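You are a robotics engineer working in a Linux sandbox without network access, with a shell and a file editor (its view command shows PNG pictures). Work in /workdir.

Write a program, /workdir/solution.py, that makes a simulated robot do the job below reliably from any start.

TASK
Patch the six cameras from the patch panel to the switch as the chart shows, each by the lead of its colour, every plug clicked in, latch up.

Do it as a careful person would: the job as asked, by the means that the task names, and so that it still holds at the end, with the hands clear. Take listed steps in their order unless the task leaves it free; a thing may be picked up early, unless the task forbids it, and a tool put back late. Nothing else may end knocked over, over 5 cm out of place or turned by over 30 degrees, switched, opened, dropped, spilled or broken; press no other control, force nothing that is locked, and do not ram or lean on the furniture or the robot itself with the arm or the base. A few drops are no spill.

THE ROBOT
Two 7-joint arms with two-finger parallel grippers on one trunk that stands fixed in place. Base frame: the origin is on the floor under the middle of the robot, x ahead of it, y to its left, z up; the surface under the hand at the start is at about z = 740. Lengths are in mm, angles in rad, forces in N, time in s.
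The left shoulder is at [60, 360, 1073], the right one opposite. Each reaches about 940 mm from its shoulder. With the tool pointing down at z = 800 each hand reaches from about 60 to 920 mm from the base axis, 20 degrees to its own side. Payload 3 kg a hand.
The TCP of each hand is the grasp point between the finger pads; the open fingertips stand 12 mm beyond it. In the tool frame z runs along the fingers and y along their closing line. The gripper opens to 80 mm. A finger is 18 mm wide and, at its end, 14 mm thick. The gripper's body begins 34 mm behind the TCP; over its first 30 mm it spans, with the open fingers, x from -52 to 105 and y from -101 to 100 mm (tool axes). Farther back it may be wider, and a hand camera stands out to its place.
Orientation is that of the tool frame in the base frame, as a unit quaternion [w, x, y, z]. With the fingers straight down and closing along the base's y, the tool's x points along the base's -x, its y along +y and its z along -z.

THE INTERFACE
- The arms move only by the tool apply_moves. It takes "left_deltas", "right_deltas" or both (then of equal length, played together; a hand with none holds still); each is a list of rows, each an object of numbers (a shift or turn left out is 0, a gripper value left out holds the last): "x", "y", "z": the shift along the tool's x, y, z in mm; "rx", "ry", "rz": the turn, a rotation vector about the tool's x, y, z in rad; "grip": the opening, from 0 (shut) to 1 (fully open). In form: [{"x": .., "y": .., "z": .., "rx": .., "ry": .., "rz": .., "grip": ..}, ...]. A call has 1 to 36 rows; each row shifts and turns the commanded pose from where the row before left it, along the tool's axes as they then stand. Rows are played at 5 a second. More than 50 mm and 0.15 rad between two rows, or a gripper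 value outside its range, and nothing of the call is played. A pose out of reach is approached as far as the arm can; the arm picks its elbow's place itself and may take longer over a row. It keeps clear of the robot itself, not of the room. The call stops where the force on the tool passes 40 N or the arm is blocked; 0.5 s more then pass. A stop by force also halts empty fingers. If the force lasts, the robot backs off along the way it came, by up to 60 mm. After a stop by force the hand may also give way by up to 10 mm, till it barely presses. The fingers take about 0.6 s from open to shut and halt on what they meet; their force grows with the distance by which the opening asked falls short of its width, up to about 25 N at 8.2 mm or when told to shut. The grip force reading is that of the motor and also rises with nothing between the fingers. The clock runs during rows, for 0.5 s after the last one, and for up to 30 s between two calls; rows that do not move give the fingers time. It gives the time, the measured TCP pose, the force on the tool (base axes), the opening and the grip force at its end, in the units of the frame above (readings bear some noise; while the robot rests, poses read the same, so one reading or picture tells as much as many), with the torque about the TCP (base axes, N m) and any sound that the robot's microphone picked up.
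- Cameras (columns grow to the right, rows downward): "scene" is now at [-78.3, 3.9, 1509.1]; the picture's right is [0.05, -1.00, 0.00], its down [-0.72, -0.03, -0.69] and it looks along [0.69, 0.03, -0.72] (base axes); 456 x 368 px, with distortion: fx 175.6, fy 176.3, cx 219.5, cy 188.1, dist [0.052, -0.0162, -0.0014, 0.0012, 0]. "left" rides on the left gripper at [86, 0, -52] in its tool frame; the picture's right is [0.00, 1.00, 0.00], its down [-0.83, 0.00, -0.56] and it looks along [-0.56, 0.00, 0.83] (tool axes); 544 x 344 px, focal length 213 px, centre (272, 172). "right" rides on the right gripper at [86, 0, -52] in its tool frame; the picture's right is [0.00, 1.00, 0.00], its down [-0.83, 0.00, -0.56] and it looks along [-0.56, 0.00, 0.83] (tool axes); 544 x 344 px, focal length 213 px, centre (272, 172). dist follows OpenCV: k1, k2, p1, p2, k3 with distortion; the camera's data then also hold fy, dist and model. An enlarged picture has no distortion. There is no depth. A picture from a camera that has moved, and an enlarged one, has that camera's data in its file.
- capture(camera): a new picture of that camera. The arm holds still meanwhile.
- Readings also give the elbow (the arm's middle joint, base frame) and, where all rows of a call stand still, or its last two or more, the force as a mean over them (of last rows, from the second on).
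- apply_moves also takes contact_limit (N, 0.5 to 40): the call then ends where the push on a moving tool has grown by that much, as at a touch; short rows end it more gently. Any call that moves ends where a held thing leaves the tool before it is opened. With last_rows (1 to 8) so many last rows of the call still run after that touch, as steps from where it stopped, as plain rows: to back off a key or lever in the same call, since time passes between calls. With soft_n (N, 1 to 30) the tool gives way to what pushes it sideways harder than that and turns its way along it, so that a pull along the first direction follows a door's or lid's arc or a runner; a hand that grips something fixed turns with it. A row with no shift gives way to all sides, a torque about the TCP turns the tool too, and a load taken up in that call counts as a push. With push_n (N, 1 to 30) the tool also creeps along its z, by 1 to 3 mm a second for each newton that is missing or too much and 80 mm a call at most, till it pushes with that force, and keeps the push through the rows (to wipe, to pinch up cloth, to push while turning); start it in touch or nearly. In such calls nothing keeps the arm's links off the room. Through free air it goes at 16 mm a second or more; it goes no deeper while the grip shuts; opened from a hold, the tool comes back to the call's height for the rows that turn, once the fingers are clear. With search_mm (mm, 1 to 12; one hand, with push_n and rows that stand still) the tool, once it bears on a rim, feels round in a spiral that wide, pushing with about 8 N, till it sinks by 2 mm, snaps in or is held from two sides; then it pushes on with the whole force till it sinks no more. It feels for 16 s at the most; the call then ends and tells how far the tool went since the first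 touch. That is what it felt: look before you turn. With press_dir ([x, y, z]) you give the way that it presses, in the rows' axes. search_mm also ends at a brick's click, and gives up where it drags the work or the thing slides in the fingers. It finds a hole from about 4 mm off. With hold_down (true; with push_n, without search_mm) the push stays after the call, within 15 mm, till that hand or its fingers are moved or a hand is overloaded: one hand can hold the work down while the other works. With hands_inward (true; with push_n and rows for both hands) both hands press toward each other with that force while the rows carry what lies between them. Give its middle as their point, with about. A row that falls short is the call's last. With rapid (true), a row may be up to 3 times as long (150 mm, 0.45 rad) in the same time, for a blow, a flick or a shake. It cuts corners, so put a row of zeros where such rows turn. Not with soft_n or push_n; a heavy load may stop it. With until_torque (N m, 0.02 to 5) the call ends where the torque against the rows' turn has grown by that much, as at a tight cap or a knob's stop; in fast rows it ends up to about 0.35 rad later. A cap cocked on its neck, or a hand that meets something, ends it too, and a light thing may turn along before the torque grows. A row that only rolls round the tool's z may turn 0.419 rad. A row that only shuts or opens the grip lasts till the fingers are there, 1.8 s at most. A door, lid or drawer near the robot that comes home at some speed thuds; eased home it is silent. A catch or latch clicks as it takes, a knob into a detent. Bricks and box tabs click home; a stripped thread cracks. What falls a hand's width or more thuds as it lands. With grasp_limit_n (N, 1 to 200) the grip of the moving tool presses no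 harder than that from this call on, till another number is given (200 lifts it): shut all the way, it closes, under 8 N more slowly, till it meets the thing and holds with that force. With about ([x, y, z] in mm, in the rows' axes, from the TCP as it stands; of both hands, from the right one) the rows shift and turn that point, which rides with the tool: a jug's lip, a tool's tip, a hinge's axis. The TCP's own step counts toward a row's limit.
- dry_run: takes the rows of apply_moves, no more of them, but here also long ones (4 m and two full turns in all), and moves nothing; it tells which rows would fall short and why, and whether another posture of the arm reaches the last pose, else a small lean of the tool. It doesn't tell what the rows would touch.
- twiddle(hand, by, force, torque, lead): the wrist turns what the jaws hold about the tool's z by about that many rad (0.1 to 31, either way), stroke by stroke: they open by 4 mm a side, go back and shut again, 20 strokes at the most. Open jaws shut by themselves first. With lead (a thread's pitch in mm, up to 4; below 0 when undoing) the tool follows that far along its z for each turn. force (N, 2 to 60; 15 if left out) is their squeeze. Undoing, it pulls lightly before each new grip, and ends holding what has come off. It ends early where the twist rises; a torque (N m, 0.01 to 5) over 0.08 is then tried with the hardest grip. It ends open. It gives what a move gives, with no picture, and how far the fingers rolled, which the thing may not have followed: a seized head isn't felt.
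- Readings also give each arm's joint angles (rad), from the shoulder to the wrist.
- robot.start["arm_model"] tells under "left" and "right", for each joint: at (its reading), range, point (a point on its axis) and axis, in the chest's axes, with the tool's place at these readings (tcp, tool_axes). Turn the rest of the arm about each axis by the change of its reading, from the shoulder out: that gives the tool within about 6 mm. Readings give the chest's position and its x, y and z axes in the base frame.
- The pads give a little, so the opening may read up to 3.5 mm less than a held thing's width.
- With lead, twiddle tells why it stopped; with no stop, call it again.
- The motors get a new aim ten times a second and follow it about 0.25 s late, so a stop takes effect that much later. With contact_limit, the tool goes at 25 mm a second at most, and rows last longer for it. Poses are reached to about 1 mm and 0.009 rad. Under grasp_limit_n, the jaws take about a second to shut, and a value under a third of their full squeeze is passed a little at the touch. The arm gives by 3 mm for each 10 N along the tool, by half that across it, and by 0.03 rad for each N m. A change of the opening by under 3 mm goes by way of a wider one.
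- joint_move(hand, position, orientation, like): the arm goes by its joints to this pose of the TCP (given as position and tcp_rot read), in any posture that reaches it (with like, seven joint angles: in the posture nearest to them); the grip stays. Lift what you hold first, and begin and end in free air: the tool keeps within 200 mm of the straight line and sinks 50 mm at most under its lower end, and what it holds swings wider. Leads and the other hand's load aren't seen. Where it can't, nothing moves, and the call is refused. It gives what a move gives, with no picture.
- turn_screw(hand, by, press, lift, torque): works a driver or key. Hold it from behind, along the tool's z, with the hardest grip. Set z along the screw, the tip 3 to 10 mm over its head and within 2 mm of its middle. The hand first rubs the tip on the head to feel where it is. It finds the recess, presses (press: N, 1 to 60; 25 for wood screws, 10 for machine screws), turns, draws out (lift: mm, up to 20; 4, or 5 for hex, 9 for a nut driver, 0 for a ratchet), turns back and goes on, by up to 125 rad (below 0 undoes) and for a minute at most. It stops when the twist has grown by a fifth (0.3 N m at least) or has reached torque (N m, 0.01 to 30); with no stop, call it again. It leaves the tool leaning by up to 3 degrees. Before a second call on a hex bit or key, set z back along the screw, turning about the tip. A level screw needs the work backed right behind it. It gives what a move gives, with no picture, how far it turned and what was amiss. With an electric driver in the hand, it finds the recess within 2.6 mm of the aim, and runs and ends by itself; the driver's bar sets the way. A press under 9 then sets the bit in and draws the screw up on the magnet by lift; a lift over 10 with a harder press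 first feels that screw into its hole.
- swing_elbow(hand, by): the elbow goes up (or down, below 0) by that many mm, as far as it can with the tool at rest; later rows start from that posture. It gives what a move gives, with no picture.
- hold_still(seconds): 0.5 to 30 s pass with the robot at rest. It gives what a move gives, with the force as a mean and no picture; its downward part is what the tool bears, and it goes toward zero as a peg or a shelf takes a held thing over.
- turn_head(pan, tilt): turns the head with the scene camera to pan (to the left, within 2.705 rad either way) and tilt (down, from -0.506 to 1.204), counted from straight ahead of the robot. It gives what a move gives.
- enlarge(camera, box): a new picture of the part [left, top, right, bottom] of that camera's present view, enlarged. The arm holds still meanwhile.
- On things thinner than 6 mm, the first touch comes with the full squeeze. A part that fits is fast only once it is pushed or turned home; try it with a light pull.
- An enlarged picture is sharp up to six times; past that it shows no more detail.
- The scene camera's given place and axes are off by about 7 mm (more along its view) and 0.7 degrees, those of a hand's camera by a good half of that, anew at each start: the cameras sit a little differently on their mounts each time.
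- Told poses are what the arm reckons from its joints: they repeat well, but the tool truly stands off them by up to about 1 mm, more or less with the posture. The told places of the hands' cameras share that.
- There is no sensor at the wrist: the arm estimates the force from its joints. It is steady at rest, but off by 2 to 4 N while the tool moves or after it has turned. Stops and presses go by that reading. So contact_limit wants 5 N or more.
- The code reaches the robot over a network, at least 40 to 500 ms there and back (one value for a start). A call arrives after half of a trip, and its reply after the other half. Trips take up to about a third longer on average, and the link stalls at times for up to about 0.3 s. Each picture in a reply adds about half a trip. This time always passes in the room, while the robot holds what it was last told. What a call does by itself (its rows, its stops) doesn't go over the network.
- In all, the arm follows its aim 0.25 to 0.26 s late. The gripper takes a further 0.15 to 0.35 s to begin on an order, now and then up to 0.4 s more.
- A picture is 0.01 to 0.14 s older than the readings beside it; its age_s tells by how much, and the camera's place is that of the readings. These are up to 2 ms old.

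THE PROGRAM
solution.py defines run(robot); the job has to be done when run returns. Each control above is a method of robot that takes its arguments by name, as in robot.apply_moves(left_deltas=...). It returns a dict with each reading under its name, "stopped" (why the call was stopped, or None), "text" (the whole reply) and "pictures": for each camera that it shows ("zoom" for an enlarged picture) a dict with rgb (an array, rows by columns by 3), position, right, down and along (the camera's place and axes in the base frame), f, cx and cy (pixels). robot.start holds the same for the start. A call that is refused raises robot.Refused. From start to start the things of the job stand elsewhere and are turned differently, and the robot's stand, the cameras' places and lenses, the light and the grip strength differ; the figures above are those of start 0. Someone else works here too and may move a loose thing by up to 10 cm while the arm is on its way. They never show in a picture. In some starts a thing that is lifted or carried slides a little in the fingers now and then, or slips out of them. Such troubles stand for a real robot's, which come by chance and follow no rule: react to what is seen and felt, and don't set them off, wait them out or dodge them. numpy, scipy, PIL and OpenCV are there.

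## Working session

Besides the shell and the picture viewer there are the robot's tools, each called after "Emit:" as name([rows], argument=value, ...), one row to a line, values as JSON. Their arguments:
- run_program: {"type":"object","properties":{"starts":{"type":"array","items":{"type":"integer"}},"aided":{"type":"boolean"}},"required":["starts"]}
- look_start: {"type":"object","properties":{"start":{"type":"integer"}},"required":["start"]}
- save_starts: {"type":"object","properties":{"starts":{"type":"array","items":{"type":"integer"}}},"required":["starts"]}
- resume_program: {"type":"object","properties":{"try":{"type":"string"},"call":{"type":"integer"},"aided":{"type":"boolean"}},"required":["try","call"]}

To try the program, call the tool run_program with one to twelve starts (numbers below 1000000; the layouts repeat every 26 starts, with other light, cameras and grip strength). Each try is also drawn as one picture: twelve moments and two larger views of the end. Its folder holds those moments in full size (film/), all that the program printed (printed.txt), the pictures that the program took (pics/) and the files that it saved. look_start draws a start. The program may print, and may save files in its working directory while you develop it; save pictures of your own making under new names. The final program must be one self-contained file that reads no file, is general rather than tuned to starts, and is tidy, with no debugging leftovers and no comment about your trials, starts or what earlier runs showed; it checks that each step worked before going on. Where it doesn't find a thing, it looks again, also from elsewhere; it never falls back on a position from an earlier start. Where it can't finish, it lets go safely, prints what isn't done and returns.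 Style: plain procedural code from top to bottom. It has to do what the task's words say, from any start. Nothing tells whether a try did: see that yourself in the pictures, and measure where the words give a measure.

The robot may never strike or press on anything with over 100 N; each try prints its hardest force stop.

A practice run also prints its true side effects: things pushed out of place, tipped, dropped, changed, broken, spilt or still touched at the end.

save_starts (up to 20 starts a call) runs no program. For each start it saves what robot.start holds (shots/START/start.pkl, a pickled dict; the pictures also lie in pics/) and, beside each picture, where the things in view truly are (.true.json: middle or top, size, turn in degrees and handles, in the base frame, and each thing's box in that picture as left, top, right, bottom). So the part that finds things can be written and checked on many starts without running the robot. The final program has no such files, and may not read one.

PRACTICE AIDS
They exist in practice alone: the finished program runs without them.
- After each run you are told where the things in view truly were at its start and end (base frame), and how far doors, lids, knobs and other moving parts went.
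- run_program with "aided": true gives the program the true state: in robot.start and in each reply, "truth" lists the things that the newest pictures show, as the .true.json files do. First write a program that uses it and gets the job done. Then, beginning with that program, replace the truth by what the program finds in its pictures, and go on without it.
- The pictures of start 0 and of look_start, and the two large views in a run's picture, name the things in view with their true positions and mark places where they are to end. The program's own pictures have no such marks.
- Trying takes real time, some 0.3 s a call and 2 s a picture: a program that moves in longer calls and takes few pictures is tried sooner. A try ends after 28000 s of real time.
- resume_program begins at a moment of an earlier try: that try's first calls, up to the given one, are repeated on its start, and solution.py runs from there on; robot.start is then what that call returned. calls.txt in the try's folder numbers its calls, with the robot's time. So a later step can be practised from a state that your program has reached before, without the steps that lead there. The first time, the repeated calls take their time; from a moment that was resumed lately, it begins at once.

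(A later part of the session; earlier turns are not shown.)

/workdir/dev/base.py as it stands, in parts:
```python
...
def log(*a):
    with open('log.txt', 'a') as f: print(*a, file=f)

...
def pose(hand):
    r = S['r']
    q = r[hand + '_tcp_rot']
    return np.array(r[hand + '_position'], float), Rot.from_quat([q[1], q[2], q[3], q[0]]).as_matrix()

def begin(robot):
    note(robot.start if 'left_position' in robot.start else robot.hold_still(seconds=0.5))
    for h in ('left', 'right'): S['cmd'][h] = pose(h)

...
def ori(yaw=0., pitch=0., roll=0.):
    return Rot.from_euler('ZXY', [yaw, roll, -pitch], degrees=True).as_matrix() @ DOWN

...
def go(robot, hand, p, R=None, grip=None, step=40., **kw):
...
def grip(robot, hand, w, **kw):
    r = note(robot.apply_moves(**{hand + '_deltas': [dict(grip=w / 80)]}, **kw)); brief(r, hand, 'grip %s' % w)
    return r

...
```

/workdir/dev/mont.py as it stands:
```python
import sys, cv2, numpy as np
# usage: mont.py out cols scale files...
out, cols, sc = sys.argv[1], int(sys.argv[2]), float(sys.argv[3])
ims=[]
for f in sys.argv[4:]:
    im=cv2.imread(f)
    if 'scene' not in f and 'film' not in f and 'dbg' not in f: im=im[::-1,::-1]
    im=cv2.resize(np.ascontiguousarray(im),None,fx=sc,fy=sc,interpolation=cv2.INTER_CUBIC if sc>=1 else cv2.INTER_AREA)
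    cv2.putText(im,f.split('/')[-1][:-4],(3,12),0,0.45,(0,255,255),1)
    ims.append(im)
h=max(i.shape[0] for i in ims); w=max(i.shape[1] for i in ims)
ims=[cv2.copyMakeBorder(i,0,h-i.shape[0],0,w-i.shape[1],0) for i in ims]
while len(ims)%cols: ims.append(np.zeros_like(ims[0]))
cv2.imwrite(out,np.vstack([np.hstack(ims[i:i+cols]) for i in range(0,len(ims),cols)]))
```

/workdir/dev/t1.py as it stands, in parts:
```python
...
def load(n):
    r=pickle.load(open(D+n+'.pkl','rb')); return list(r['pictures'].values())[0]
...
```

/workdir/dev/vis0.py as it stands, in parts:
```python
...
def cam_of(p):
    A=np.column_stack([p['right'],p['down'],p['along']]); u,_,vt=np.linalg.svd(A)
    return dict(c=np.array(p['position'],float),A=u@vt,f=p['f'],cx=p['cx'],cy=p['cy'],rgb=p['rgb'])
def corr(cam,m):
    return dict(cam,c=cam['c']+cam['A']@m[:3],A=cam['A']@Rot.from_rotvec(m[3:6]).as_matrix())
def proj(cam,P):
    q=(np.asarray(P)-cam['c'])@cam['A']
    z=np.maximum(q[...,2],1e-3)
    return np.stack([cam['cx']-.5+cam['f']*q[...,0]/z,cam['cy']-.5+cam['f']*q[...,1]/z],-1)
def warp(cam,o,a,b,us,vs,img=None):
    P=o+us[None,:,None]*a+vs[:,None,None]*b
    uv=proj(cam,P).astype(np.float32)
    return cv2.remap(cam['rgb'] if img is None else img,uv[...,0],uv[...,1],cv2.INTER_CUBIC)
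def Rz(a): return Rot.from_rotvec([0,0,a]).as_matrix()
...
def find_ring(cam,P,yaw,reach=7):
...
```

View /workdir/pics/m3.png

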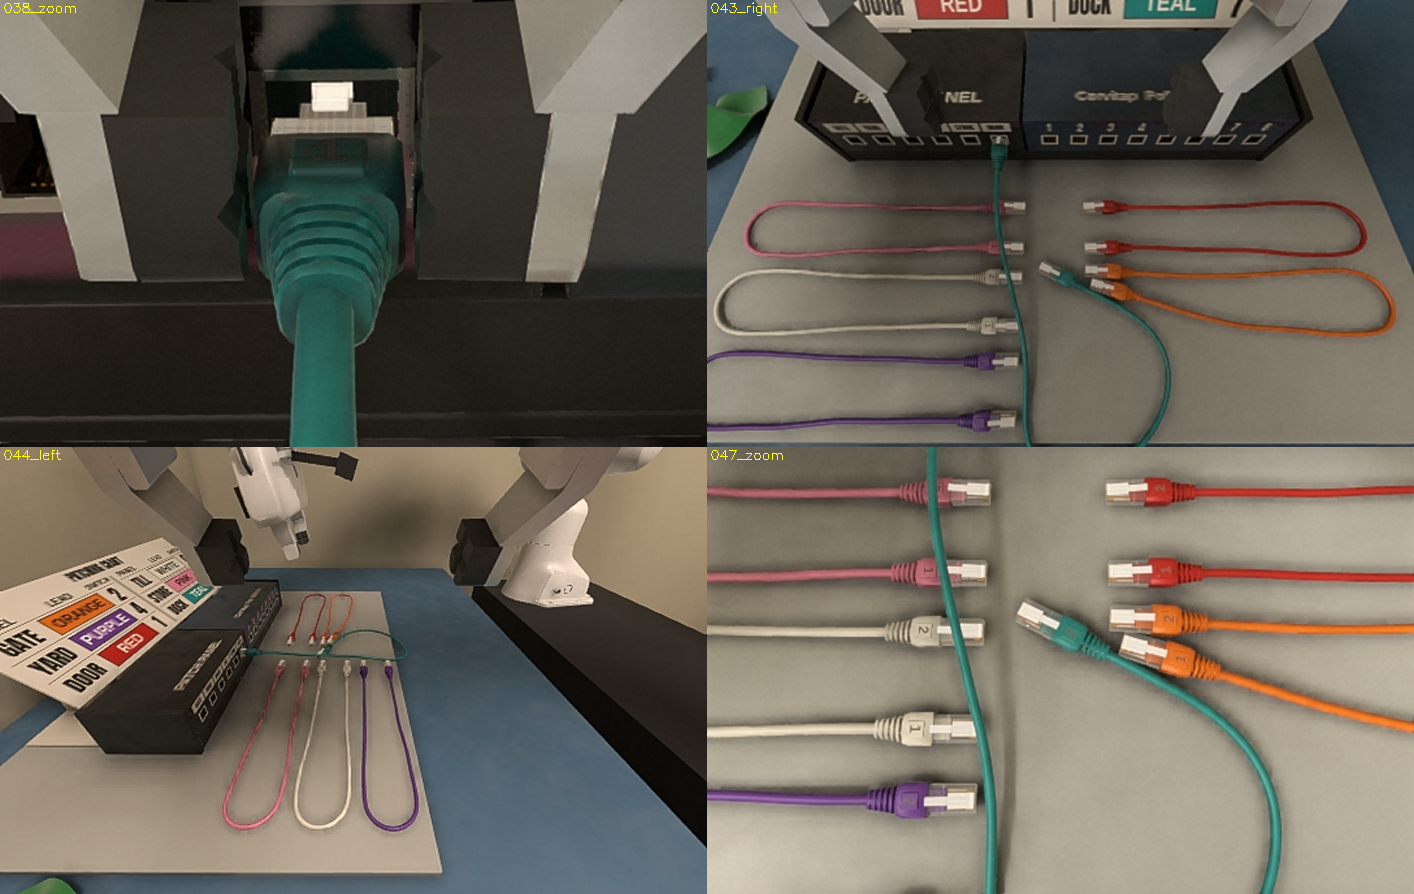

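```bash
cd /workdir; cat dev/base.py > solution.py; cat >> solution.py <<'EOF'
import os
K = np.array([735, -25.5, 0.])
def kit(x, y, z): return K + [x, y, z]

def tolerance(robot):
    go(robot, 'right', [497.5, -83, 800], ori(90, 12), grip=26 / 80)
    go(robot, 'right', [497.5, -83, 761], ori(90, 12), step=10)
    grip(robot, 'right', 0)
    p, R = pose('right')
    go(robot, 'right', [497, -81, 820], ori(90, 12), step=20)
    J = np.array([735, -25.5 + 52, 785.8 + p[2] - 753])
    go(robot, 'right', J + [-40, 0, 0], ori(0, 12), step=20)
    for dy, dz in [(0, 0), (1, 0), (2, 0), (3, 0), (-1, 0), (-2, 0), (-3, 0), (0, 1), (0, -1), (0, 2), (0, -2), (0, 3), (0, -3), (0, 0)]:
        go(robot, 'right', J + [-34, dy, dz], step=5)
        a = pose('right')[0] - J
        r = go(robot, 'right', J + [-24, dy, dz], step=1.5)
        log('   TRY', dy, dz, a, pose('right')[0] - J, r['right_wrist_force'])
        go(robot, 'right', J + [-36, dy, dz], step=5)
    robot.enlarge(camera='right', box=[200, 205, 344, 296])

def over(robot):
    go(robot, 'right', [480, -330, 1000], ori(0, 0))
    go(robot, 'left', [520, -25, 1080], ori(0, -25), grip=1)
    robot.capture(camera='left')
    go(robot, 'left', [480, 300, 1000], ori(0, 0))

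def fan(robot):
    for hand, s in (('right', -1), ('left', 1)):
        xs = [-236, -194, -166, -124, -96, -54]
        for i, ang in enumerate([58, 53, 47, 42, 36, 30]):
            x = xs[i]; y = 88.; a0 = 0
            if i >= 4:
                go(robot, hand, kit(x + 17, s * 100, 840), ori(0, 28), grip=0)
                go(robot, hand, kit(x + 17, s * 100, 763), step=15)
                x2 = -115
                go(robot, hand, kit(x2 + 9, s * 102, 763), step=8)
                go(robot, hand, kit(x2 + 12, s * 102, 830))
                a0 = (x - x2) / 4
                go(robot, hand, kit(x2 - 3, s * 92, 830), ori(-s * (90 + a0), 0), grip=.4)
                r = robot.capture(camera=hand)
                xg, y = x2 - 3, 92
            else:
                xg = x
                go(robot, hand, kit(xg, s * y, 800), ori(-s * 90, 0), grip=14 / 80)
            go(robot, hand, kit(xg, s * y, 760.5), step=12)
            grip(robot, hand, 0)
            a = np.radians(ang); rad = 208
            tx, ty = x - rad * np.sin(a), 300 - rad * np.cos(a)
            go(robot, hand, kit(xg, s * y, 772))
            if i < 4:
                go(robot, hand, kit(x - rad * np.sin(a / 2), s * (300 - rad * np.cos(a / 2)), 772), ori(-s * (90 + ang / 2), 0), step=25)
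            go(robot, hand, kit(tx, s * ty, 772), ori(-s * (90 + ang), 0), step=25)
            go(robot, hand, kit(tx, s * ty, 761 if tx > -285 else 754))
            grip(robot, hand, 14)
            go(robot, hand, kit(tx, s * ty, 800))
        go(robot, hand, [480, s * 300, 1000], ori(0, 0))
    over(robot)

def run(robot):
    begin(robot)
    t0 = time.time()
    log(os.getcwd(), os.cpu_count(), os.path.exists('/workdir/dev/base.py'))
    (tolerance if abs(robot.start['pictures']['scene']['f'] - 175.6) < .01 else fan)(robot)
    log(time.time() - t0)
EOF
```

```text
(no output)
```

Emit:
run_program(starts=[0,26], aided=true)

```text
start 0: the program ran to its end; ended at 90 s after 48 calls; force stops 1, the hardest at 40 N; side effects: patch teal a is still touched; picture: runs/010_start0/film.png
truly, at the start (base frame, mm): orange patch lead middle [589.0, -218.0, 751.0]; first orange patch plug middle [568.0, -76.0, 753.0], turned 0.0 degrees; second orange patch plug middle [611.0, -76.0, 753.0], turned 0.0 degrees; purple patch lead middle [520.0, 169.0, 751.0]; first purple patch plug middle [499.0, 27.0, 753.0], turned 180.0 degrees; second purple patch plug middle [541.0, 27.0, 753.0], turned 180.0 degrees; red patch lead middle [659.0, -218.0, 751.0]; first red patch plug middle [638.0, -76.0, 753.0], turned 0.0 degrees; second red patch plug middle [681.0, -76.0, 753.0], turned 0.0 degrees; white patch lead middle [590.0, 169.0, 751.0]; first white patch plug middle [569.0, 27.0, 753.0], turned 180.0 degrees; second white patch plug middle [611.0, 27.0, 753.0], turned 180.0 degrees; pink patch lead middle [660.0, 169.0, 751.0]; first pink patch plug middle [639.0, 27.0, 753.0], turned 180.0 degrees; second pink patch plug middle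 [681.0, 27.0, 753.0], turned 180.0 degrees; teal patch lead middle [519.0, -218.0, 751.0]
truly, at the end (base frame, mm): orange patch lead middle [593.0, -218.0, 751.0]; first orange patch plug middle [601.0, -81.0, 753.0], turned -17.0 degrees; second orange patch plug middle [618.0, -76.0, 753.0], turned -4.0 degrees; purple patch lead middle [520.0, 169.0, 751.0]; first purple patch plug middle [499.0, 27.0, 753.0], turned -180.0 degrees; second purple patch plug middle [541.0, 27.0, 753.0], turned 180.0 degrees; red patch lead middle [659.0, -218.0, 751.0]; first red patch plug middle [638.0, -76.0, 753.0], turned 0.0 degrees; second red patch plug middle [681.0, -76.0, 753.0], turned 0.0 degrees; white patch lead middle [590.0, 169.0, 751.0]; first white patch plug middle [569.0, 27.0, 753.0], turned 180.0 degrees; second white patch plug middle [611.0, 27.0, 753.0], turned 180.0 degrees; pink patch lead middle [660.0, 169.0, 751.0]; first pink patch plug middle [639.0, 27.0, 753.0], turned 180.0 degrees; second pink patch plug middle [681.0, 27.0, 753.0], turned 180.0 degrees; teal patch lead middle [544.0, -28.0, 758.0]

start 26: the program ran to its end; ended at 208 s after 130 calls; force stops 0; side effects: none; picture: runs/010_start26/film.png
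truly, at the start (base frame, mm): orange patch lead middle [589.0, -218.0, 751.0]; first orange patch plug middle [568.0, -76.0, 753.0], turned 0.0 degrees; second orange patch plug middle [611.0, -76.0, 753.0], turned 0.0 degrees; purple patch lead middle [520.0, 169.0, 751.0]; first purple patch plug middle [499.0, 27.0, 753.0], turned 180.0 degrees; second purple patch plug middle [541.0, 27.0, 753.0], turned 180.0 degrees; red patch lead middle [659.0, -218.0, 751.0]; first red patch plug middle [638.0, -76.0, 753.0], turned 0.0 degrees; second red patch plug middle [681.0, -76.0, 753.0], turned 0.0 degrees; white patch lead middle [590.0, 169.0, 751.0]; first white patch plug middle [569.0, 27.0, 753.0], turned 180.0 degrees; second white patch plug middle [611.0, 27.0, 753.0], turned 180.0 degrees; pink patch lead middle [660.0, 169.0, 751.0]; first pink patch plug middle [639.0, 27.0, 753.0], turned 180.0 degrees; second pink patch plug middle [681.0, 27.0, 753.0], turned 180.0 degrees; teal patch lead middle [519.0, -218.0, 751.0]
truly, at the end (base frame, mm): orange patch lead middle [518.0, -250.0, 750.0]; first orange patch plug middle [395.0, -160.0, 745.0], turned 51.0 degrees; second orange patch plug middle [443.0, -140.0, 746.0], turned 47.0 degrees; purple patch lead middle [443.0, 220.0, 747.0]; first purple patch plug middle [311.0, 145.0, 745.0], turned 122.0 degrees; second purple patch plug middle [347.0, 128.0, 745.0], turned 123.0 degrees; red patch lead middle [605.0, -233.0, 751.0]; first red patch plug middle [493.0, -126.0, 753.0], turned 40.0 degrees; second red patch plug middle [554.0, -109.0, 753.0], turned 37.0 degrees; white patch lead middle [518.0, 202.0, 750.0]; first white patch plug middle [394.0, 110.0, 745.0], turned 130.0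 degrees; second white patch plug middle [444.0, 96.0, 746.0], turned 132.0 degrees; pink patch lead middle [605.0, 184.0, 751.0]; first pink patch plug middle [494.0, 76.0, 753.0], turned 141.0 degrees; second pink patch plug middle [556.0, 60.0, 753.0], turned 145.0 degrees; teal patch lead middle [441.0, -270.0, 747.0]
```

```bash
cd /workdir/runs; head -1 010_start0/log.txt; grep -E "TRY|heard|stop" 010_start0/log.txt; tail -1 010_start0/log.txt; grep -E "grip 0|\['|\[\"" 010_start26/log.txt | cut -c1-330; tail -2 010_start26/log.txt; cd 010_start26; python3 /workdir/dev/mont.py /workdir/pics/m3.png 2 1.3 $(ls pics/*.png | grep -v 000_ | tail -2)
```

```text
/workdir/runs/010_start0 2 True
go [497.5 -83.  761. ] t 5.3 [496.8, -83.0, 761.1] F [-1.2, -0.2, -0.4] w 26.3 el [280.2, -286.2, 1303.0] ['stops so far: 1, the hardest at 40 N', 'stopped in row 4 (right hand): the force on the tool passed its limit at 40 N (the readings are from after the stop); the commanded pose is now the measured one']
grip 0 t 7.0 [496.8, -83.0, 761.1] F [-0.8, 0.0, -0.2] w 12.6 el [280.2, -286.2, 1303.0] ['stops so far: 1, the hardest at 40 N']
go [497. -81. 820.] t 8.7 [496.7, -80.9, 819.7] F [-0.1, -1.0, -1.0] w 12.6 el [239.8, -296.8, 1338.0] ['stops so far: 1, the hardest at 40 N']
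go [695.   26.5 793.9] t 12.1 [695.2, 25.9, 792.9] F [-1.2, -1.0, 0.2] w 12.9 el [280.9, -154.1, 1197.0] ['stops so far: 1, the hardest at 40 N']
go [701.   26.5 793.9] t 13.6 [700.2, 26.4, 793.1] F [-0.3, -0.7, 0.8] w 12.6 el [283.0, -155.1, 1193.8] ['stops so far: 1, the hardest at 40 N']
go [711.   26.5 793.9] t 16.2 [708.9, 26.6, 792.7] F [-5.3, -0.5, 1.7] w 12.6 el [288.0, -156.0, 1186.9] ['stops so far: 1, the hardest at 40 N']
   TRY 0 0 [-34.8  -0.1  -0.8] [-26.1   0.1  -1.2] [-5.3, -0.5, 1.7]
go [699.   26.5 793.9] t 17.9 [699.2, 25.5, 793.6] F [0.1, 0.0, 1.1] w 12.6 el [282.9, -154.9, 1195.0] ['stops so far: 1, the hardest at 40 N']
go [701.   27.5 793.9] t 19.3 [701.0, 26.9, 793.3] F [0.5, -1.8, 0.9] w 12.6 el [283.9, -155.0, 1193.1] ['stops so far: 1, the hardest at 40 N']
go [711.   27.5 793.9] t 21.7 [708.7, 27.3, 792.8] F [-6.2, -1.1, 2.4] w 12.6 el [289.0, -155.8, 1185.9] ['stops so far: 1, the hardest at 40 N']
   TRY 1 0 [-34.    0.4  -0.6] [-26.3   0.8  -1.1] [-6.2, -1.1, 2.4]
go [699.   27.5 793.9] t 23.4 [699.4, 26.7, 793.2] F [-0.3, -1.2, 1.5] w 12.6 el [283.0, -155.0, 1193.8] ['stops so far: 1, the hardest at 40 N']
go [701.   28.5 793.9] t 24.8 [701.4, 28.4, 793.6] F [1.3, -0.7, 0.4] w 12.6 el [284.1, -155.2, 1192.0] ['stops so far: 1, the hardest at 40 N']
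go [711.   28.5 793.9] t 27.3 [708.7, 28.5, 792.6] F [-5.2, -1.6, 2.6] w 12.6 el [289.0, -155.9, 1185.9] ['stops so far: 1, the hardest at 40 N']
   TRY 2 0 [-33.6   1.9  -0.3] [-26.3   2.   -1.3] [-5.2, -1.6, 2.6]
go [699.   28.5 793.9] t 29.0 [699.5, 28.3, 793.5] F [-0.2, -0.7, 1.1] w 12.6 el [280.9, -151.0, 1192.0] ['stops so far: 1, the hardest at 40 N']
go [701.   29.5 793.9] t 30.3 [701.6, 29.0, 793.4] F [-0.4, -0.5, 0.3] w 12.6 el [282.1, -151.0, 1191.1] ['stops so far: 1, the hardest at 40 N']
go [711.   29.5 793.9] t 32.7 [708.6, 29.6, 793.1] F [-9.7, -1.4, 3.7] w 12.6 el [287.0, -153.1, 1184.1] ['stops so far: 1, the hardest at 40 N']
   TRY 3 0 [-33.4   2.5  -0.5] [-26.4   3.1  -0.8] [-9.7, -1.4, 3.7]
go [699.   29.5 793.9] t 34.4 [699.5, 29.2, 792.9] F [0.5, -0.8, 0.8] w 12.6 el [281.0, -151.0, 1192.0] ['stops so far: 1, the hardest at 40 N']
go [701.   25.5 793.9] t 35.6 [701.3, 25.1, 793.1] F [-0.1, -0.2, 1.3] w 12.6 el [281.9, -153.0, 1193.1] ['stops so far: 1, the hardest at 40 N']
go [711.   25.5 793.9] t 38.1 [708.9, 26.0, 792.8] F [-6.1, 0.3, 2.2] w 12.6 el [287.0, -154.0, 1186.2] ['stops so far: 1, the hardest at 40 N']
   TRY -1 0 [-33.7  -1.4  -0.8] [-26.1  -0.5  -1.1] [-6.1, 0.3, 2.2]
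go [699.   25.5 793.9] t 39.8 [699.6, 24.9, 793.0] F [0.6, -0.7, 2.1] w 12.6 el [282.1, -153.0, 1194.0] ['stops so far: 1, the hardest at 40 N']
go [701.   24.5 793.9] t 41.0 [701.8, 23.7, 792.9] F [-0.2, -1.2, 0.2] w 12.6 el [283.1, -154.0, 1193.1] ['stops so far: 1, the hardest at 40 N']
go [711.   24.5 793.9] t 43.5 [708.7, 24.7, 792.7] F [-9.6, -3.8, 3.7] w 12.6 el [287.1, -154.0, 1186.1] ['stops so far: 1, the hardest at 40 N']
   TRY -2 0 [-33.2  -2.8  -1. ] [-26.3  -1.8  -1.2] [-9.6, -3.8, 3.7]
go [699.   24.5 793.9] t 45.1 [699.4, 24.3, 792.5] F [0.5, 0.0, 0.5] w 12.6 el [281.9, -153.1, 1194.0] ['stops so far: 1, the hardest at 40 N']
go [701.   23.5 793.9] t 46.5 [701.6, 23.3, 792.5] F [-0.5, -1.6, 0.8] w 12.6 el [283.0, -154.0, 1192.9] ['stops so far: 1, the hardest at 40 N']
go [711.   23.5 793.9] t 48.9 [708.6, 23.7, 792.4] F [-9.6, -2.2, 3.5] w 12.6 el [287.1, -154.9, 1187.0] ['stops so far: 1, the hardest at 40 N']
   TRY -3 0 [-33.4  -3.2  -1.4] [-26.4  -2.8  -1.5] [-9.6, -2.2, 3.5]
go [699.   23.5 793.9] t 50.5 [700.1, 22.8, 792.6] F [0.1, 0.4, 1.5] w 12.6 el [282.1, -154.0, 1195.1] ['stops so far: 1, the hardest at 40 N']
go [701.   26.5 794.9] t 51.9 [701.9, 25.6, 794.1] F [0.5, 0.2, -0.2] w 12.6 el [283.0, -153.9, 1192.8] ['stops so far: 1, the hardest at 40 N']
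go [711.   26.5 794.9] t 54.3 [709.3, 26.9, 793.1] F [-8.3, -0.6, 2.1] w 12.6 el [288.0, -154.9, 1186.0] ['stops so far: 1, the hardest at 40 N']
   TRY 0 1 [-33.1  -0.9   0.2] [-25.7   0.4  -0.8] [-8.3, -0.6, 2.1]
go [699.   26.5 794.9] t 55.9 [700.0, 26.0, 794.1] F [0.6, -0.7, 1.2] w 12.6 el [282.0, -154.0, 1193.9] ['stops so far: 1, the hardest at 40 N']
go [701.   26.5 792.9] t 57.2 [702.1, 26.2, 791.7] F [0.2, -0.7, 1.6] w 12.6 el [283.9, -153.9, 1190.9] ['stops so far: 1, the hardest at 40 N']
go [711.   26.5 792.9] t 59.8 [708.7, 26.9, 791.3] F [-8.2, -1.0, 2.3] w 12.6 el [287.9, -155.1, 1185.3] ['stops so far: 1, the hardest at 40 N']
   TRY 0 -1 [-32.9  -0.3  -2.2] [-26.3   0.4  -2.6] [-8.2, -1.0, 2.3]
go [699.   26.5 792.9] t 61.4 [700.3, 26.1, 791.5] F [0.7, -1.1, 1.8] w 12.6 el [283.1, -154.1, 1193.0] ['stops so far: 1, the hardest at 40 N']
go [701.   26.5 795.9] t 62.6 [701.6, 26.0, 794.1] F [-0.1, -0.3, 1.0] w 12.6 el [283.1, -154.1, 1193.0] ['stops so far: 1, the hardest at 40 N']
go [711.   26.5 795.9] t 65.0 [711.8, 26.4, 794.4] F [0.6, 0.6, 1.9] w 12.6 el [289.0, -155.9, 1185.0] ['stops so far: 1, the hardest at 40 N']
   TRY 0 2 [-33.4  -0.5   0.2] [-23.2  -0.1   0.5] [0.6, 0.6, 1.9]
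go [699.   26.5 795.9] t 66.7 [700.1, 25.8, 794.8] F [0.7, -0.3, 1.2] w 12.6 el [281.8, -154.0, 1195.0] ['stops so far: 1, the hardest at 40 N']
go [701.   26.5 791.9] t 68.1 [702.2, 26.2, 790.6] F [-0.7, -0.2, 1.7] w 12.6 el [284.9, -154.1, 1191.0] ['stops so far: 1, the hardest at 40 N']
go [711.   26.5 791.9] t 70.5 [708.9, 26.7, 789.9] F [-8.1, -0.6, 2.9] w 12.6 el [289.0, -155.0, 1183.9] ['stops so far: 1, the hardest at 40 N']
   TRY 0 -2 [-32.8  -0.3  -3.3] [-26.1   0.2  -4. ] [-8.1, -0.6, 2.9]
go [699.   26.5 791.9] t 72.2 [700.2, 26.1, 790.2] F [0.8, -0.5, 2.5] w 12.6 el [284.1, -154.0, 1192.0] ['stops so far: 1, the hardest at 40 N']
go [701.   26.5 796.9] t 73.6 [702.0, 25.9, 794.9] F [-0.2, -1.2, 1.5] w 12.6 el [283.9, -155.0, 1193.9] ['stops so far: 1, the hardest at 40 N']
go [711.   26.5 796.9] t 76.0 [711.6, 26.3, 795.0] F [-0.5, -1.1, 1.2] w 12.6 el [289.0, -156.0, 1186.0] ['stops so far: 1, the hardest at 40 N']
   TRY 0 3 [-33.   -0.6   1. ] [-23.4  -0.2   1.1] [-0.5, -1.1, 1.2]
go [699.   26.5 796.9] t 77.8 [700.1, 25.7, 795.2] F [-0.1, -0.4, 1.0] w 12.6 el [282.9, -155.0, 1196.0] ['stops so far: 1, the hardest at 40 N']
go [701.   26.5 790.9] t 79.1 [701.9, 25.8, 789.1] F [0.5, -0.7, 1.8] w 12.6 el [285.1, -154.9, 1190.1] ['stops so far: 1, the hardest at 40 N']
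go [711.   26.5 790.9] t 81.5 [708.8, 26.8, 789.2] F [-9.7, -3.4, 2.7] w 12.6 el [289.0, -156.1, 1183.8] ['stops so far: 1, the hardest at 40 N']
   TRY 0 -3 [-33.1  -0.7  -4.8] [-26.2   0.3  -4.7] [-9.7, -3.4, 2.7]
go [699.   26.5 790.9] t 83.2 [700.1, 26.0, 789.1] F [0.3, -1.2, 1.0] w 12.6 el [284.0, -154.9, 1192.0] ['stops so far: 1, the hardest at 40 N']
go [701.   26.5 793.9] t 84.5 [702.3, 25.8, 792.2] F [0.2, -0.6, 1.1] w 12.6 el [284.9, -154.9, 1191.8] ['stops so far: 1, the hardest at 40 N']
go [711.   26.5 793.9] t 86.9 [708.8, 26.7, 791.8] F [-8.2, -1.5, 3.4] w 12.6 el [289.0, -156.1, 1186.1] ['stops so far: 1, the hardest at 40 N']
   TRY 0 0 [-32.7  -0.7  -1.7] [-26.2   0.2  -2.1] [-8.2, -1.5, 3.4]
go [699.   26.5 793.9] t 88.5 [700.5, 26.0, 792.2] F [0.8, -1.1, 1.8] w 12.6 el [282.0, -152.0, 1191.9] ['stops so far: 1, the hardest at 40 N']
194.45585775375366
grip 0 t 5.9 [499.1, -113.8, 760.5] F [-1.6, -0.7, 0.0] w 3.2 el [272.9, -283.9, 1308.0] []
grip 0 t 19.2 [541.0, -113.9, 760.4] F [0.0, -0.2, 0.0] w 3.2 el [289.9, -290.0, 1294.0] []
grip 0 t 31.8 [568.8, -113.6, 760.5] F [-0.1, -0.1, 0.5] w 3.4 el [304.1, -299.2, 1280.9] []
grip 0 t 44.0 [610.4, -113.7, 760.1] F [-0.4, 0.3, 1.2] w 3.4 el [321.2, -306.2, 1262.1] []
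grip 0 t 68.6 [616.4, -117.8, 760.5] F [0.4, 0.0, 0.8] w 3.2 el [314.0, -285.1, 1264.1] []
grip 0 t 91.3 [616.4, -117.8, 760.3] F [-0.1, -0.2, 0.7] w 3.2 el [312.0, -280.9, 1264.8] []
grip 0 t 107.0 [498.7, 62.4, 760.4] F [0.6, 2.1, 5.2] w 2.7 el [273.0, 258.1, 1299.1] []
grip 0 t 120.1 [540.9, 61.8, 760.4] F [0.9, 2.9, 3.8] w 2.7 el [293.0, 269.0, 1282.1] []
grip 0 t 132.6 [568.9, 62.0, 760.6] F [2.1, 2.8, 4.4] w 2.7 el [305.2, 273.0, 1271.0] []
grip 0 t 145.2 [610.3, 62.0, 760.5] F [-0.1, 2.5, 6.2] w 2.7 el [321.7, 276.8, 1250.1] []
grip 0 t 168.7 [616.3, 66.5, 760.5] F [2.3, 2.2, 4.4] w 3.2 el [318.0, 268.1, 1250.0] []
grip 0 t 191.3 [616.6, 66.6, 760.6] F [1.5, 2.5, 3.9] w 3.2 el [316.0, 264.0, 1251.1] []
go [ 480.  300. 1000.] t 208.1 [479.8, 299.9, 999.6] F [-1.2, -0.1, 2.0] w 79.7 el [52.9, 355.1, 1398.8] []
299.1239969730377
```

View /workdir/pics/m3.png

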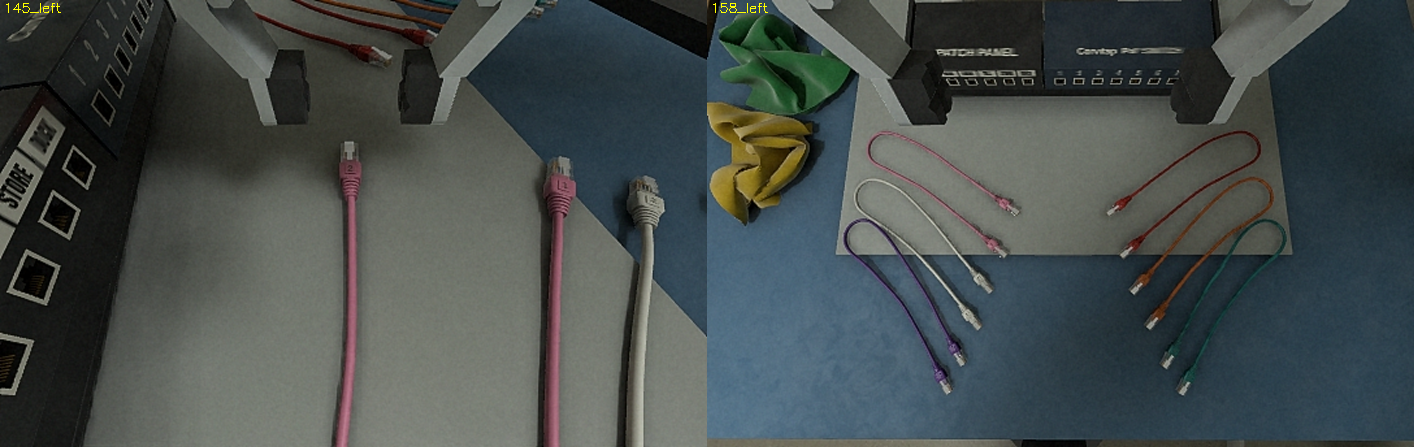

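```bash
cd /workdir; cat > dev/t2.py <<'EOF'
from vis0 import *
JY=np.r_[192-28*np.arange(6),4-28*np.arange(8)]
def pads(cam):
    g=cam['rgb'].astype(np.float32).mean(2)
    bg=np.median(g[100:250,240:300])
    m=cv2.morphologyEx((cv2.GaussianBlur(g,(0,0),1)<.45*bg).astype(np.uint8),cv2.MORPH_OPEN,np.ones((7,7)))
    n,l,st,ce=cv2.connectedComponentsWithStats(m)
    idx=sorted(np.argsort(-st[1:,4])[:2]+1,key=lambda i:ce[i][0])
    return ce[idx],st[idx]
for s,b0 in ((0,[735,-25,788,-0.008]),(4,[792.5,-29,788,0.017]),(10,[747.5,-127,788,-0.035])):
    for h in ('right','left'):
        x=np.r_[b0,np.zeros(6)]
        for it in range(2):
            obs=[]; M=[];As=[]
            for i in range(6):
                z=pickle.load(open(f'/workdir/runs/006_start{s}/{h}_c{i}.pkl','rb')); cam=cam_of(z['pictures']['zoom'])
                p,R=z['pose']; M.append(R.T@(cam['c']-p)); As.append(R.T@cam['A'])
                for k,y in enumerate(JY):
                    cc=corr(cam,x[4:10])
                    r=find_ring(cc,x[:3]+Rz(x[3])[:,1]*y,x[3],7 if it==0 else 3)
                    if r and r[1]>.8: obs.append((cam,k,proj(cc,r[0]),r[1],i))
            def res(x):
                return np.concatenate([proj(corr(c,x[4:10]),x[:3]+Rz(x[3])[:,1]*JY[k])-uv for c,k,uv,_,_ in obs])
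            f=least_squares(res,x,x_scale=[1,1,1,.01,1,1,1,.01,.01,.01],loss='soft_l1',f_scale=.3); x=f.x
        r=f.fun.reshape(-1,2); vi=np.array([o[4] for o in obs])
        print(s,h,len(obs),x,'rms %.2f'%np.sqrt(np.mean(f.fun**2)),[r[vi==i].mean(0).round(1).tolist() for i in range(6)])
        m=corr(dict(c=np.mean(M,0),A=Rot.from_matrix(As).mean().as_matrix()),x[4:10])
        z=pickle.load(open(f'/workdir/runs/006_start{s}/{h}_g100.pkl','rb')); cam=cam_of(z['pictures']['zoom'])
        ce,st=pads(cam)
        d=[m['A']@[(u+.5-cam['cx'])/cam['f'],(v+.5-cam['cy'])/cam['f'],1] for u,v in ce]
        t=(z['width']+9)/(d[1][1]-d[0][1])
        print('      true mount',m['c'],'pads',m['c']+t*d[0],m['c']+t*d[1],st[:,4])
EOF
cd dev; python3 t2.py; cat > t3.py <<'EOF'
from vis0 import *
import json
C={}
for s in range(26):
    d=pickle.load(open(f'/workdir/shots/{s}/start.pkl','rb'))
    for h in ('left','right'):
        cam=cam_of(d['pictures'][h]); T={t['name']:t for t in json.load(open(f'/workdir/shots/{s}/pics/000_scene.true.json'))['things']}
        o=np.array(T['first orange patch plug']['centre']); w=np.array(T['first white patch plug']['centre']); r=np.array(T['first red patch plug']['centre'])
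        ey=(w-o)/np.linalg.norm(w-o); ex=np.cross(ey,[0,0,1])
        def patch(P,n): return warp(cam,P,ex,ey,np.arange(-n,n+1.),np.arange(-n,n+1.)).astype(np.float32)
        mat=np.median(patch((o+w)/2+ex*30,20).reshape(-1,3),0)
        C.setdefault('mat',[]).append(mat)
        for n,P in dict(orange=o+42*ex-4*ey,red=r-4*ey,teal=o-28*ex-4*ey,white=w+42*ex+4*ey,pink=w+70*ex+4*ey,purple=w-28*ex+4*ey,table=(o+w)/2+ey*(-400 if h=='right' else 365)+ex*(0 if h=='right' else -40)).items():
            uv=proj(cam,P)
            if (uv<12).any() or uv[0]>530: continue
            p=cv2.GaussianBlur(patch(P,6),(0,0),2).reshape(-1,3); L=np.log((p+8)/(mat+8))
            ch=L-L.mean(1,keepdims=True)
            i=np.argmax(L.mean(1) if n=='white' else np.linalg.norm(ch,axis=1))
            l=L[i]; a,b=(l[0]-l[1])/2**.5,(l[0]+l[1]-2*l[2])/6**.5
            C.setdefault(n,[]).append([l.mean(),a,b,np.degrees(np.arctan2(b,a))%360,np.hypot(a,b)])
for n,v in C.items(): print(n,len(v),np.mean(v,0),np.std(v,0),np.min(v,0),np.max(v,0))
for s in (0,4,10):
  for h in ('left','right'):
    cam=cam_of(pickle.load(open(f'/workdir/runs/006_start{s}/{h}_farz.pkl','rb'))['pictures']['zoom'])
    cv2.imwrite(f'/workdir/pics/far_{s}{h}.png',cam['rgb'][...,::-1])
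EOF
python3 t3.py; python3 mont.py ../pics/m3.png 3 1 ../pics/far_*.png
```

```text
0 right 52 [737.854 -27.063 790.134  -0.002  -3.217   1.629   0.142  -0.009   0.005  -0.002] rms 0.52 [[-0.1, -0.1], [0.4, 0.4], [0.2, 0.9], [0.1, 0.2], [-0.4, -0.6], [-0.3, -1.0]]
      true mount [ 83.818  -3.45  -52.208] pads [ -0.298 -45.461  -1.16 ] [ 0.109 43.439 -1.382] [5321 5539]
0 left 51 [735.49  -26.633 786.252  -0.005  -1.528  -1.843  -5.551  -0.     -0.001   0.002] rms 0.14 [[-0.0, 0.1], [-0.1, -0.0], [0.0, -0.2], [-0.1, -0.1], [0.1, 0.1], [0.1, 0.2]]
      true mount [ 91.512  -2.626 -55.281] pads [  2.087 -45.661   2.381] [ 1.804 43.239  2.303] [4401 4455]
4 right 49 [794.335 -30.366 788.349   0.011  -2.211   0.721   1.713  -0.001  -0.007  -0.001] rms 0.47 [[-0.3, 0.1], [1.3, 0.5], [0.1, -0.1], [-0.1, -0.1], [0.1, -0.1], [-0.3, -0.1]]
      true mount [ 84.805  -3.82  -50.629] pads [  1.305 -45.036   0.726] [ 0.919 43.964  1.323] [5142 5536]
4 left 49 [792.305 -28.499 787.203   0.013   0.043   0.98    2.491   0.003  -0.002  -0.006] rms 0.27 [[-0.0, -0.0], [0.1, 0.6], [-0.2, 0.1], [0.1, -0.1], [-0.0, -0.0], [0.0, -0.3]]
      true mount [ 85.5     0.248 -50.911] pads [  2.792 -43.43    0.498] [ 2.755 45.57   0.698] [5653 5653]
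10 right 52 [ 747.883 -126.024  787.444   -0.032    1.287    1.103   -3.099    0.008    0.004   -0.011] rms 0.57 [[-0.0, -0.2], [0.5, 0.2], [-0.1, -0.2], [-1.2, 0.1], [0.9, 0.2], [-0.4, 0.0]]
      true mount [ 87.686   2.025 -55.443] pads [  0.828 -42.786   1.3  ] [ 1.311 46.314  1.19 ] [4757 4688]
10 left 49 [ 750.683 -128.66   785.343   -0.035    0.579   -0.663   -3.41     0.004   -0.001    0.007] rms 1.30 [[-0.3, -0.5], [3.5, -3.1], [0.1, 0.2], [-0.1, 0.4], [0.1, 0.0], [-0.4, 0.4]]
      true mount [ 88.278   0.902 -53.99 ] pads [  0.4   -44.281   3.91 ] [ 0.462 44.819  4.057] [4601 4456]
mat 52 [111.038 108.981  98.096] [24.216 23.565 21.858] [65. 66. 56.] [174. 170. 154.]
orange 52 [-0.578  0.425  0.766 60.567  0.877] [0.167 0.033 0.126 2.865 0.124] [-1.042  0.299  0.336 48.35   0.45 ] [-0.22   0.473  1.029 65.353  1.132]
red 52 [-0.921  0.681  0.462 34.098  0.823] [0.2   0.109 0.082 1.362 0.136] [-1.391  0.202  0.146 30.638  0.249] [-0.498  0.9    0.637 36.564  1.102]
teal 52 [ -0.576  -0.508  -0.314 211.742   0.597] [0.165 0.085 0.051 1.029 0.098] [ -0.907  -0.714  -0.42  207.687   0.26 ] [ -0.286  -0.23   -0.121 213.961   0.828]
white 52 [  0.334   0.011   0.002 155.48    0.015] [  0.086   0.005   0.01  143.527   0.005] [-0.008 -0.004 -0.029  2.471  0.007] [  0.495   0.019   0.021 354.689   0.03 ]
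pink 52 [-0.11   0.329  0.029 11.958  0.33 ] [ 0.202  0.03   0.012 48.486  0.03 ] [-0.784  0.245 -0.013  1.488  0.248] [  0.162   0.37    0.068 357.925   0.37 ]
purple 52 [ -0.381   0.231  -0.373 301.483   0.439] [0.129 0.053 0.065 2.161 0.083] [ -0.605   0.094  -0.467 294.814   0.2  ] [ -0.104   0.311  -0.177 306.561   0.551]
table 52 [ -0.246  -0.183  -0.301 238.688   0.352] [0.263 0.012 0.019 1.727 0.02 ] [ -0.755  -0.219  -0.355 235.064   0.32 ] [  0.205  -0.16   -0.268 241.917   0.417]
```

View /workdir/pics/m3.png

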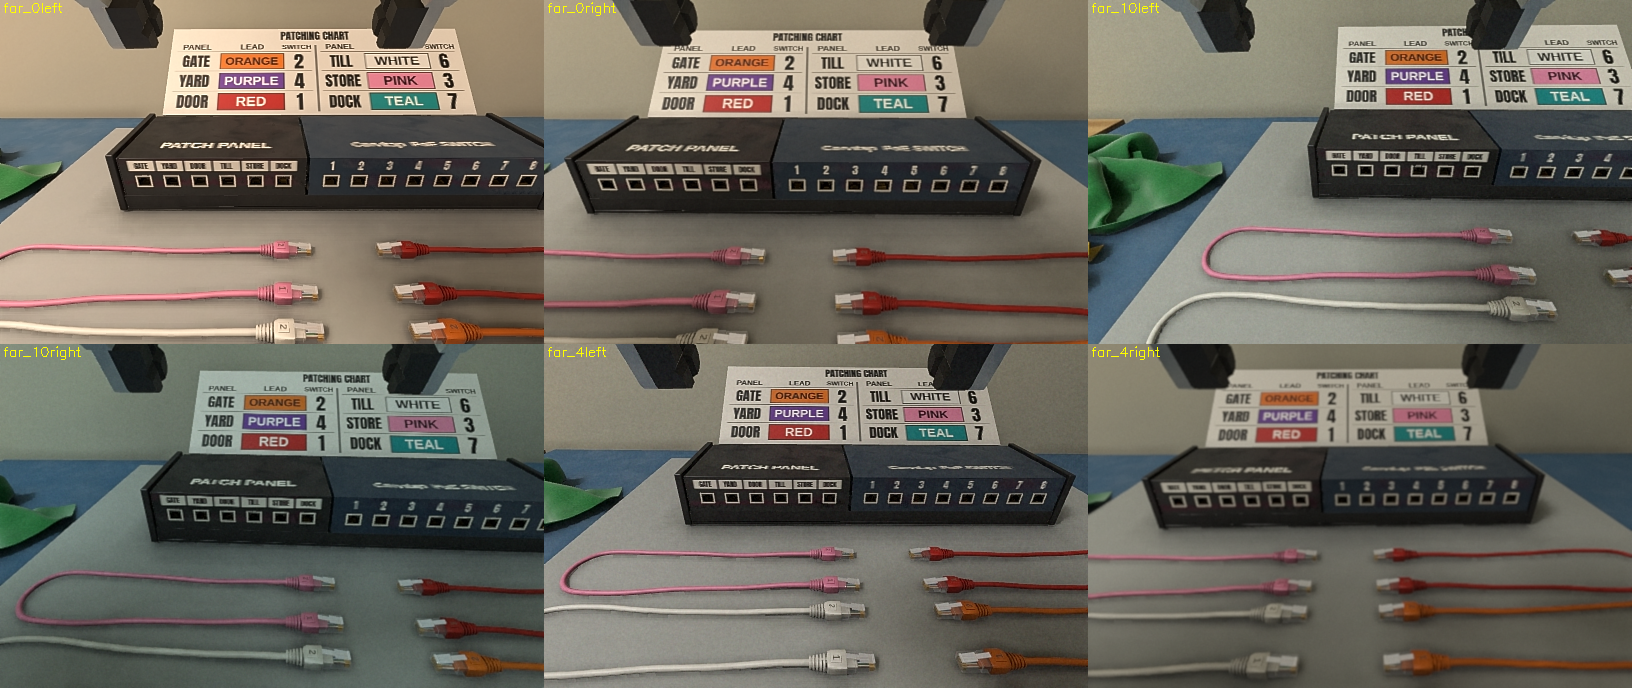

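```bash
cd /workdir/dev; cat > t4.py <<'EOF'
from vis0 import *
X={(0,'right'):[737.854,-27.063,790.134,-0.002,-3.217,1.629,0.142,-0.009,0.005,-0.002],(0,'left'):[735.49,-26.633,786.252,-0.005,-1.528,-1.843,-5.551,0,-0.001,0.002],
(4,'right'):[794.335,-30.366,788.349,0.011,-2.211,0.721,1.713,-0.001,-0.007,-0.001],(4,'left'):[792.305,-28.499,787.203,0.013,0.043,0.98,2.491,0.003,-0.002,-0.006],
(10,'right'):[747.883,-126.024,787.444,-0.032,1.287,1.103,-3.099,0.008,0.004,-0.011],(10,'left'):[750.683,-128.66,785.343,-0.035,0.579,-0.663,-3.41,0.004,-0.001,0.007]}
def chroma(rgb,grey):
    L=np.log((rgb+8.)/(grey+8.)); return (L[...,0]-L[...,1])/2**.5+1j*(L[...,0]+L[...,1]-2*L[...,2])/6**.5
ims=[]
for (s,h),x in X.items():
    x=np.array(x); rays={}
    for n in ['farz','far','c0','c5','g100']:
        z=pickle.load(open(f'/workdir/runs/006_start{s}/{h}_{n}.pkl','rb')); cam=corr(cam_of(list(z['pictures'].values())[0]),x[4:])
        if n=='farz':
            uv=proj(cam,x[:3]+[-70,0,-39]).astype(int); grey=cam['rgb'][uv[1]-3:uv[1]+3,uv[0]-3:uv[0]+3].mean((0,1)); far=cam
    d=pickle.load(open(f'/workdir/shots/{s}/start.pkl','rb'))
    cams=[far,corr(cam_of(d['pictures'][h]),x[4:])]+[corr(cam_of(pickle.load(open(f'/workdir/runs/006_start{s}/{h}_{n}.pkl','rb'))['pictures']['zoom']),x[4:]) for n in ('c0','c5','g100')]
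    R=Rz(x[3])
    def rect(c,x0,t,res=1.):
        return warp(c,x[:3]+R@[x0,0,0],-R[:,1],-R@[np.sin(t),0,np.cos(t)],np.arange(-190,190,res),np.arange(-170,-10,res))
    best=[]
    for x0 in np.arange(80,130,2.):
        for t in np.radians(np.arange(30,62,2.)):
            a=rect(cams[0],x0,t,2).astype(float); e=0
            for c in cams[2:]:
                b=rect(c,x0,t,2).astype(float); m=(b.sum(2)>0); m[:12]=0; m[64:]=0; m[:,:12]=0; m[:,-12:]=0
                e+=np.minimum(abs(a-b)[m],40).mean() if m.sum()>100 else 40
            best.append((e,x0,np.degrees(t)))
    print(s,h,np.array(min(best)))
    ims.append(rect(far,min(best)[1],np.radians(min(best)[2]),.5))
    # pads
    z=pickle.load(open(f'/workdir/runs/006_start{s}/{h}_g100.pkl','rb')); cam=corr(cam_of(z['pictures']['zoom']),x[4:]); p,Rt=z['pose']
    g=cv2.resize(cv2.GaussianBlur(cam['rgb'].astype(np.float32).mean(2),(0,0),.8),None,fx=3,fy=3,interpolation=cv2.INTER_CUBIC)
    bg=np.median(g[450:750,720:900]); dark=np.percentile(g[450:800],2)
    m=cv2.morphologyEx((g<(bg+dark)/2).astype(np.uint8),cv2.MORPH_OPEN,np.ones((21,21)))
    n,l,st,ce=cv2.connectedComponentsWithStats(m); F=[]
    for sg in (-1,1):
        uv=(proj(cam,p+Rt@[0,sg*44.5,0])*3).astype(int); i=l[uv[1],uv[0]]
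        F.append(((st[i,0]+st[i,2] if sg<0 else st[i,0])/3,st[i,1]/3))
    dd=[Rt.T@cam['A']@[(u-cam['cx'])/cam['f'],(v-cam['cy'])/cam['f'],1] for u,v in F]
    t=z['width']/(dd[1][1]-dd[0][1]); c=Rt.T@(cam['c']-p)
    print('    pads',np.array(F).ravel(),c+t*dd[0],c+t*dd[1])
cv2.imwrite('../pics/m3.png',np.vstack([np.hstack(ims[i:i+2]) for i in (0,2)])[...,::-1])
EOF
python3 t4.py
```

```text
0 right [50.913 94.    44.   ]
    pads [137.333 165.333 420.667 165.667] [ -0.855 -41.121  13.437] [-0.577 38.779 13.054]
0 left [48.067 92.    46.   ]
    pads [146.667 162.333 408.667 162.333] [  1.863 -41.241  16.644] [ 1.747 38.659 16.566]
4 right [44.214 92.    46.   ]
    pads [144.333 166.667 428.    167.   ] [  0.569 -40.474  14.984] [ 0.084 39.526 15.407]
4 left [56.605 96.    44.   ]
    pads [132.333 165.333 417.667 167.333] [  2.221 -38.903  15.194] [ 1.975 41.097 15.377]
10 right [58.009 92.    46.   ]
    pads [133.667 160.    403.333 162.333] [  0.716 -38.712  15.824] [ 0.933 41.388 15.719]
10 left [50.586 94.    46.   ]
    pads [139.333 160.667 403.667 158.   ] [  0.088 -39.344  19.375] [ 0.108 40.756 19.605]
```

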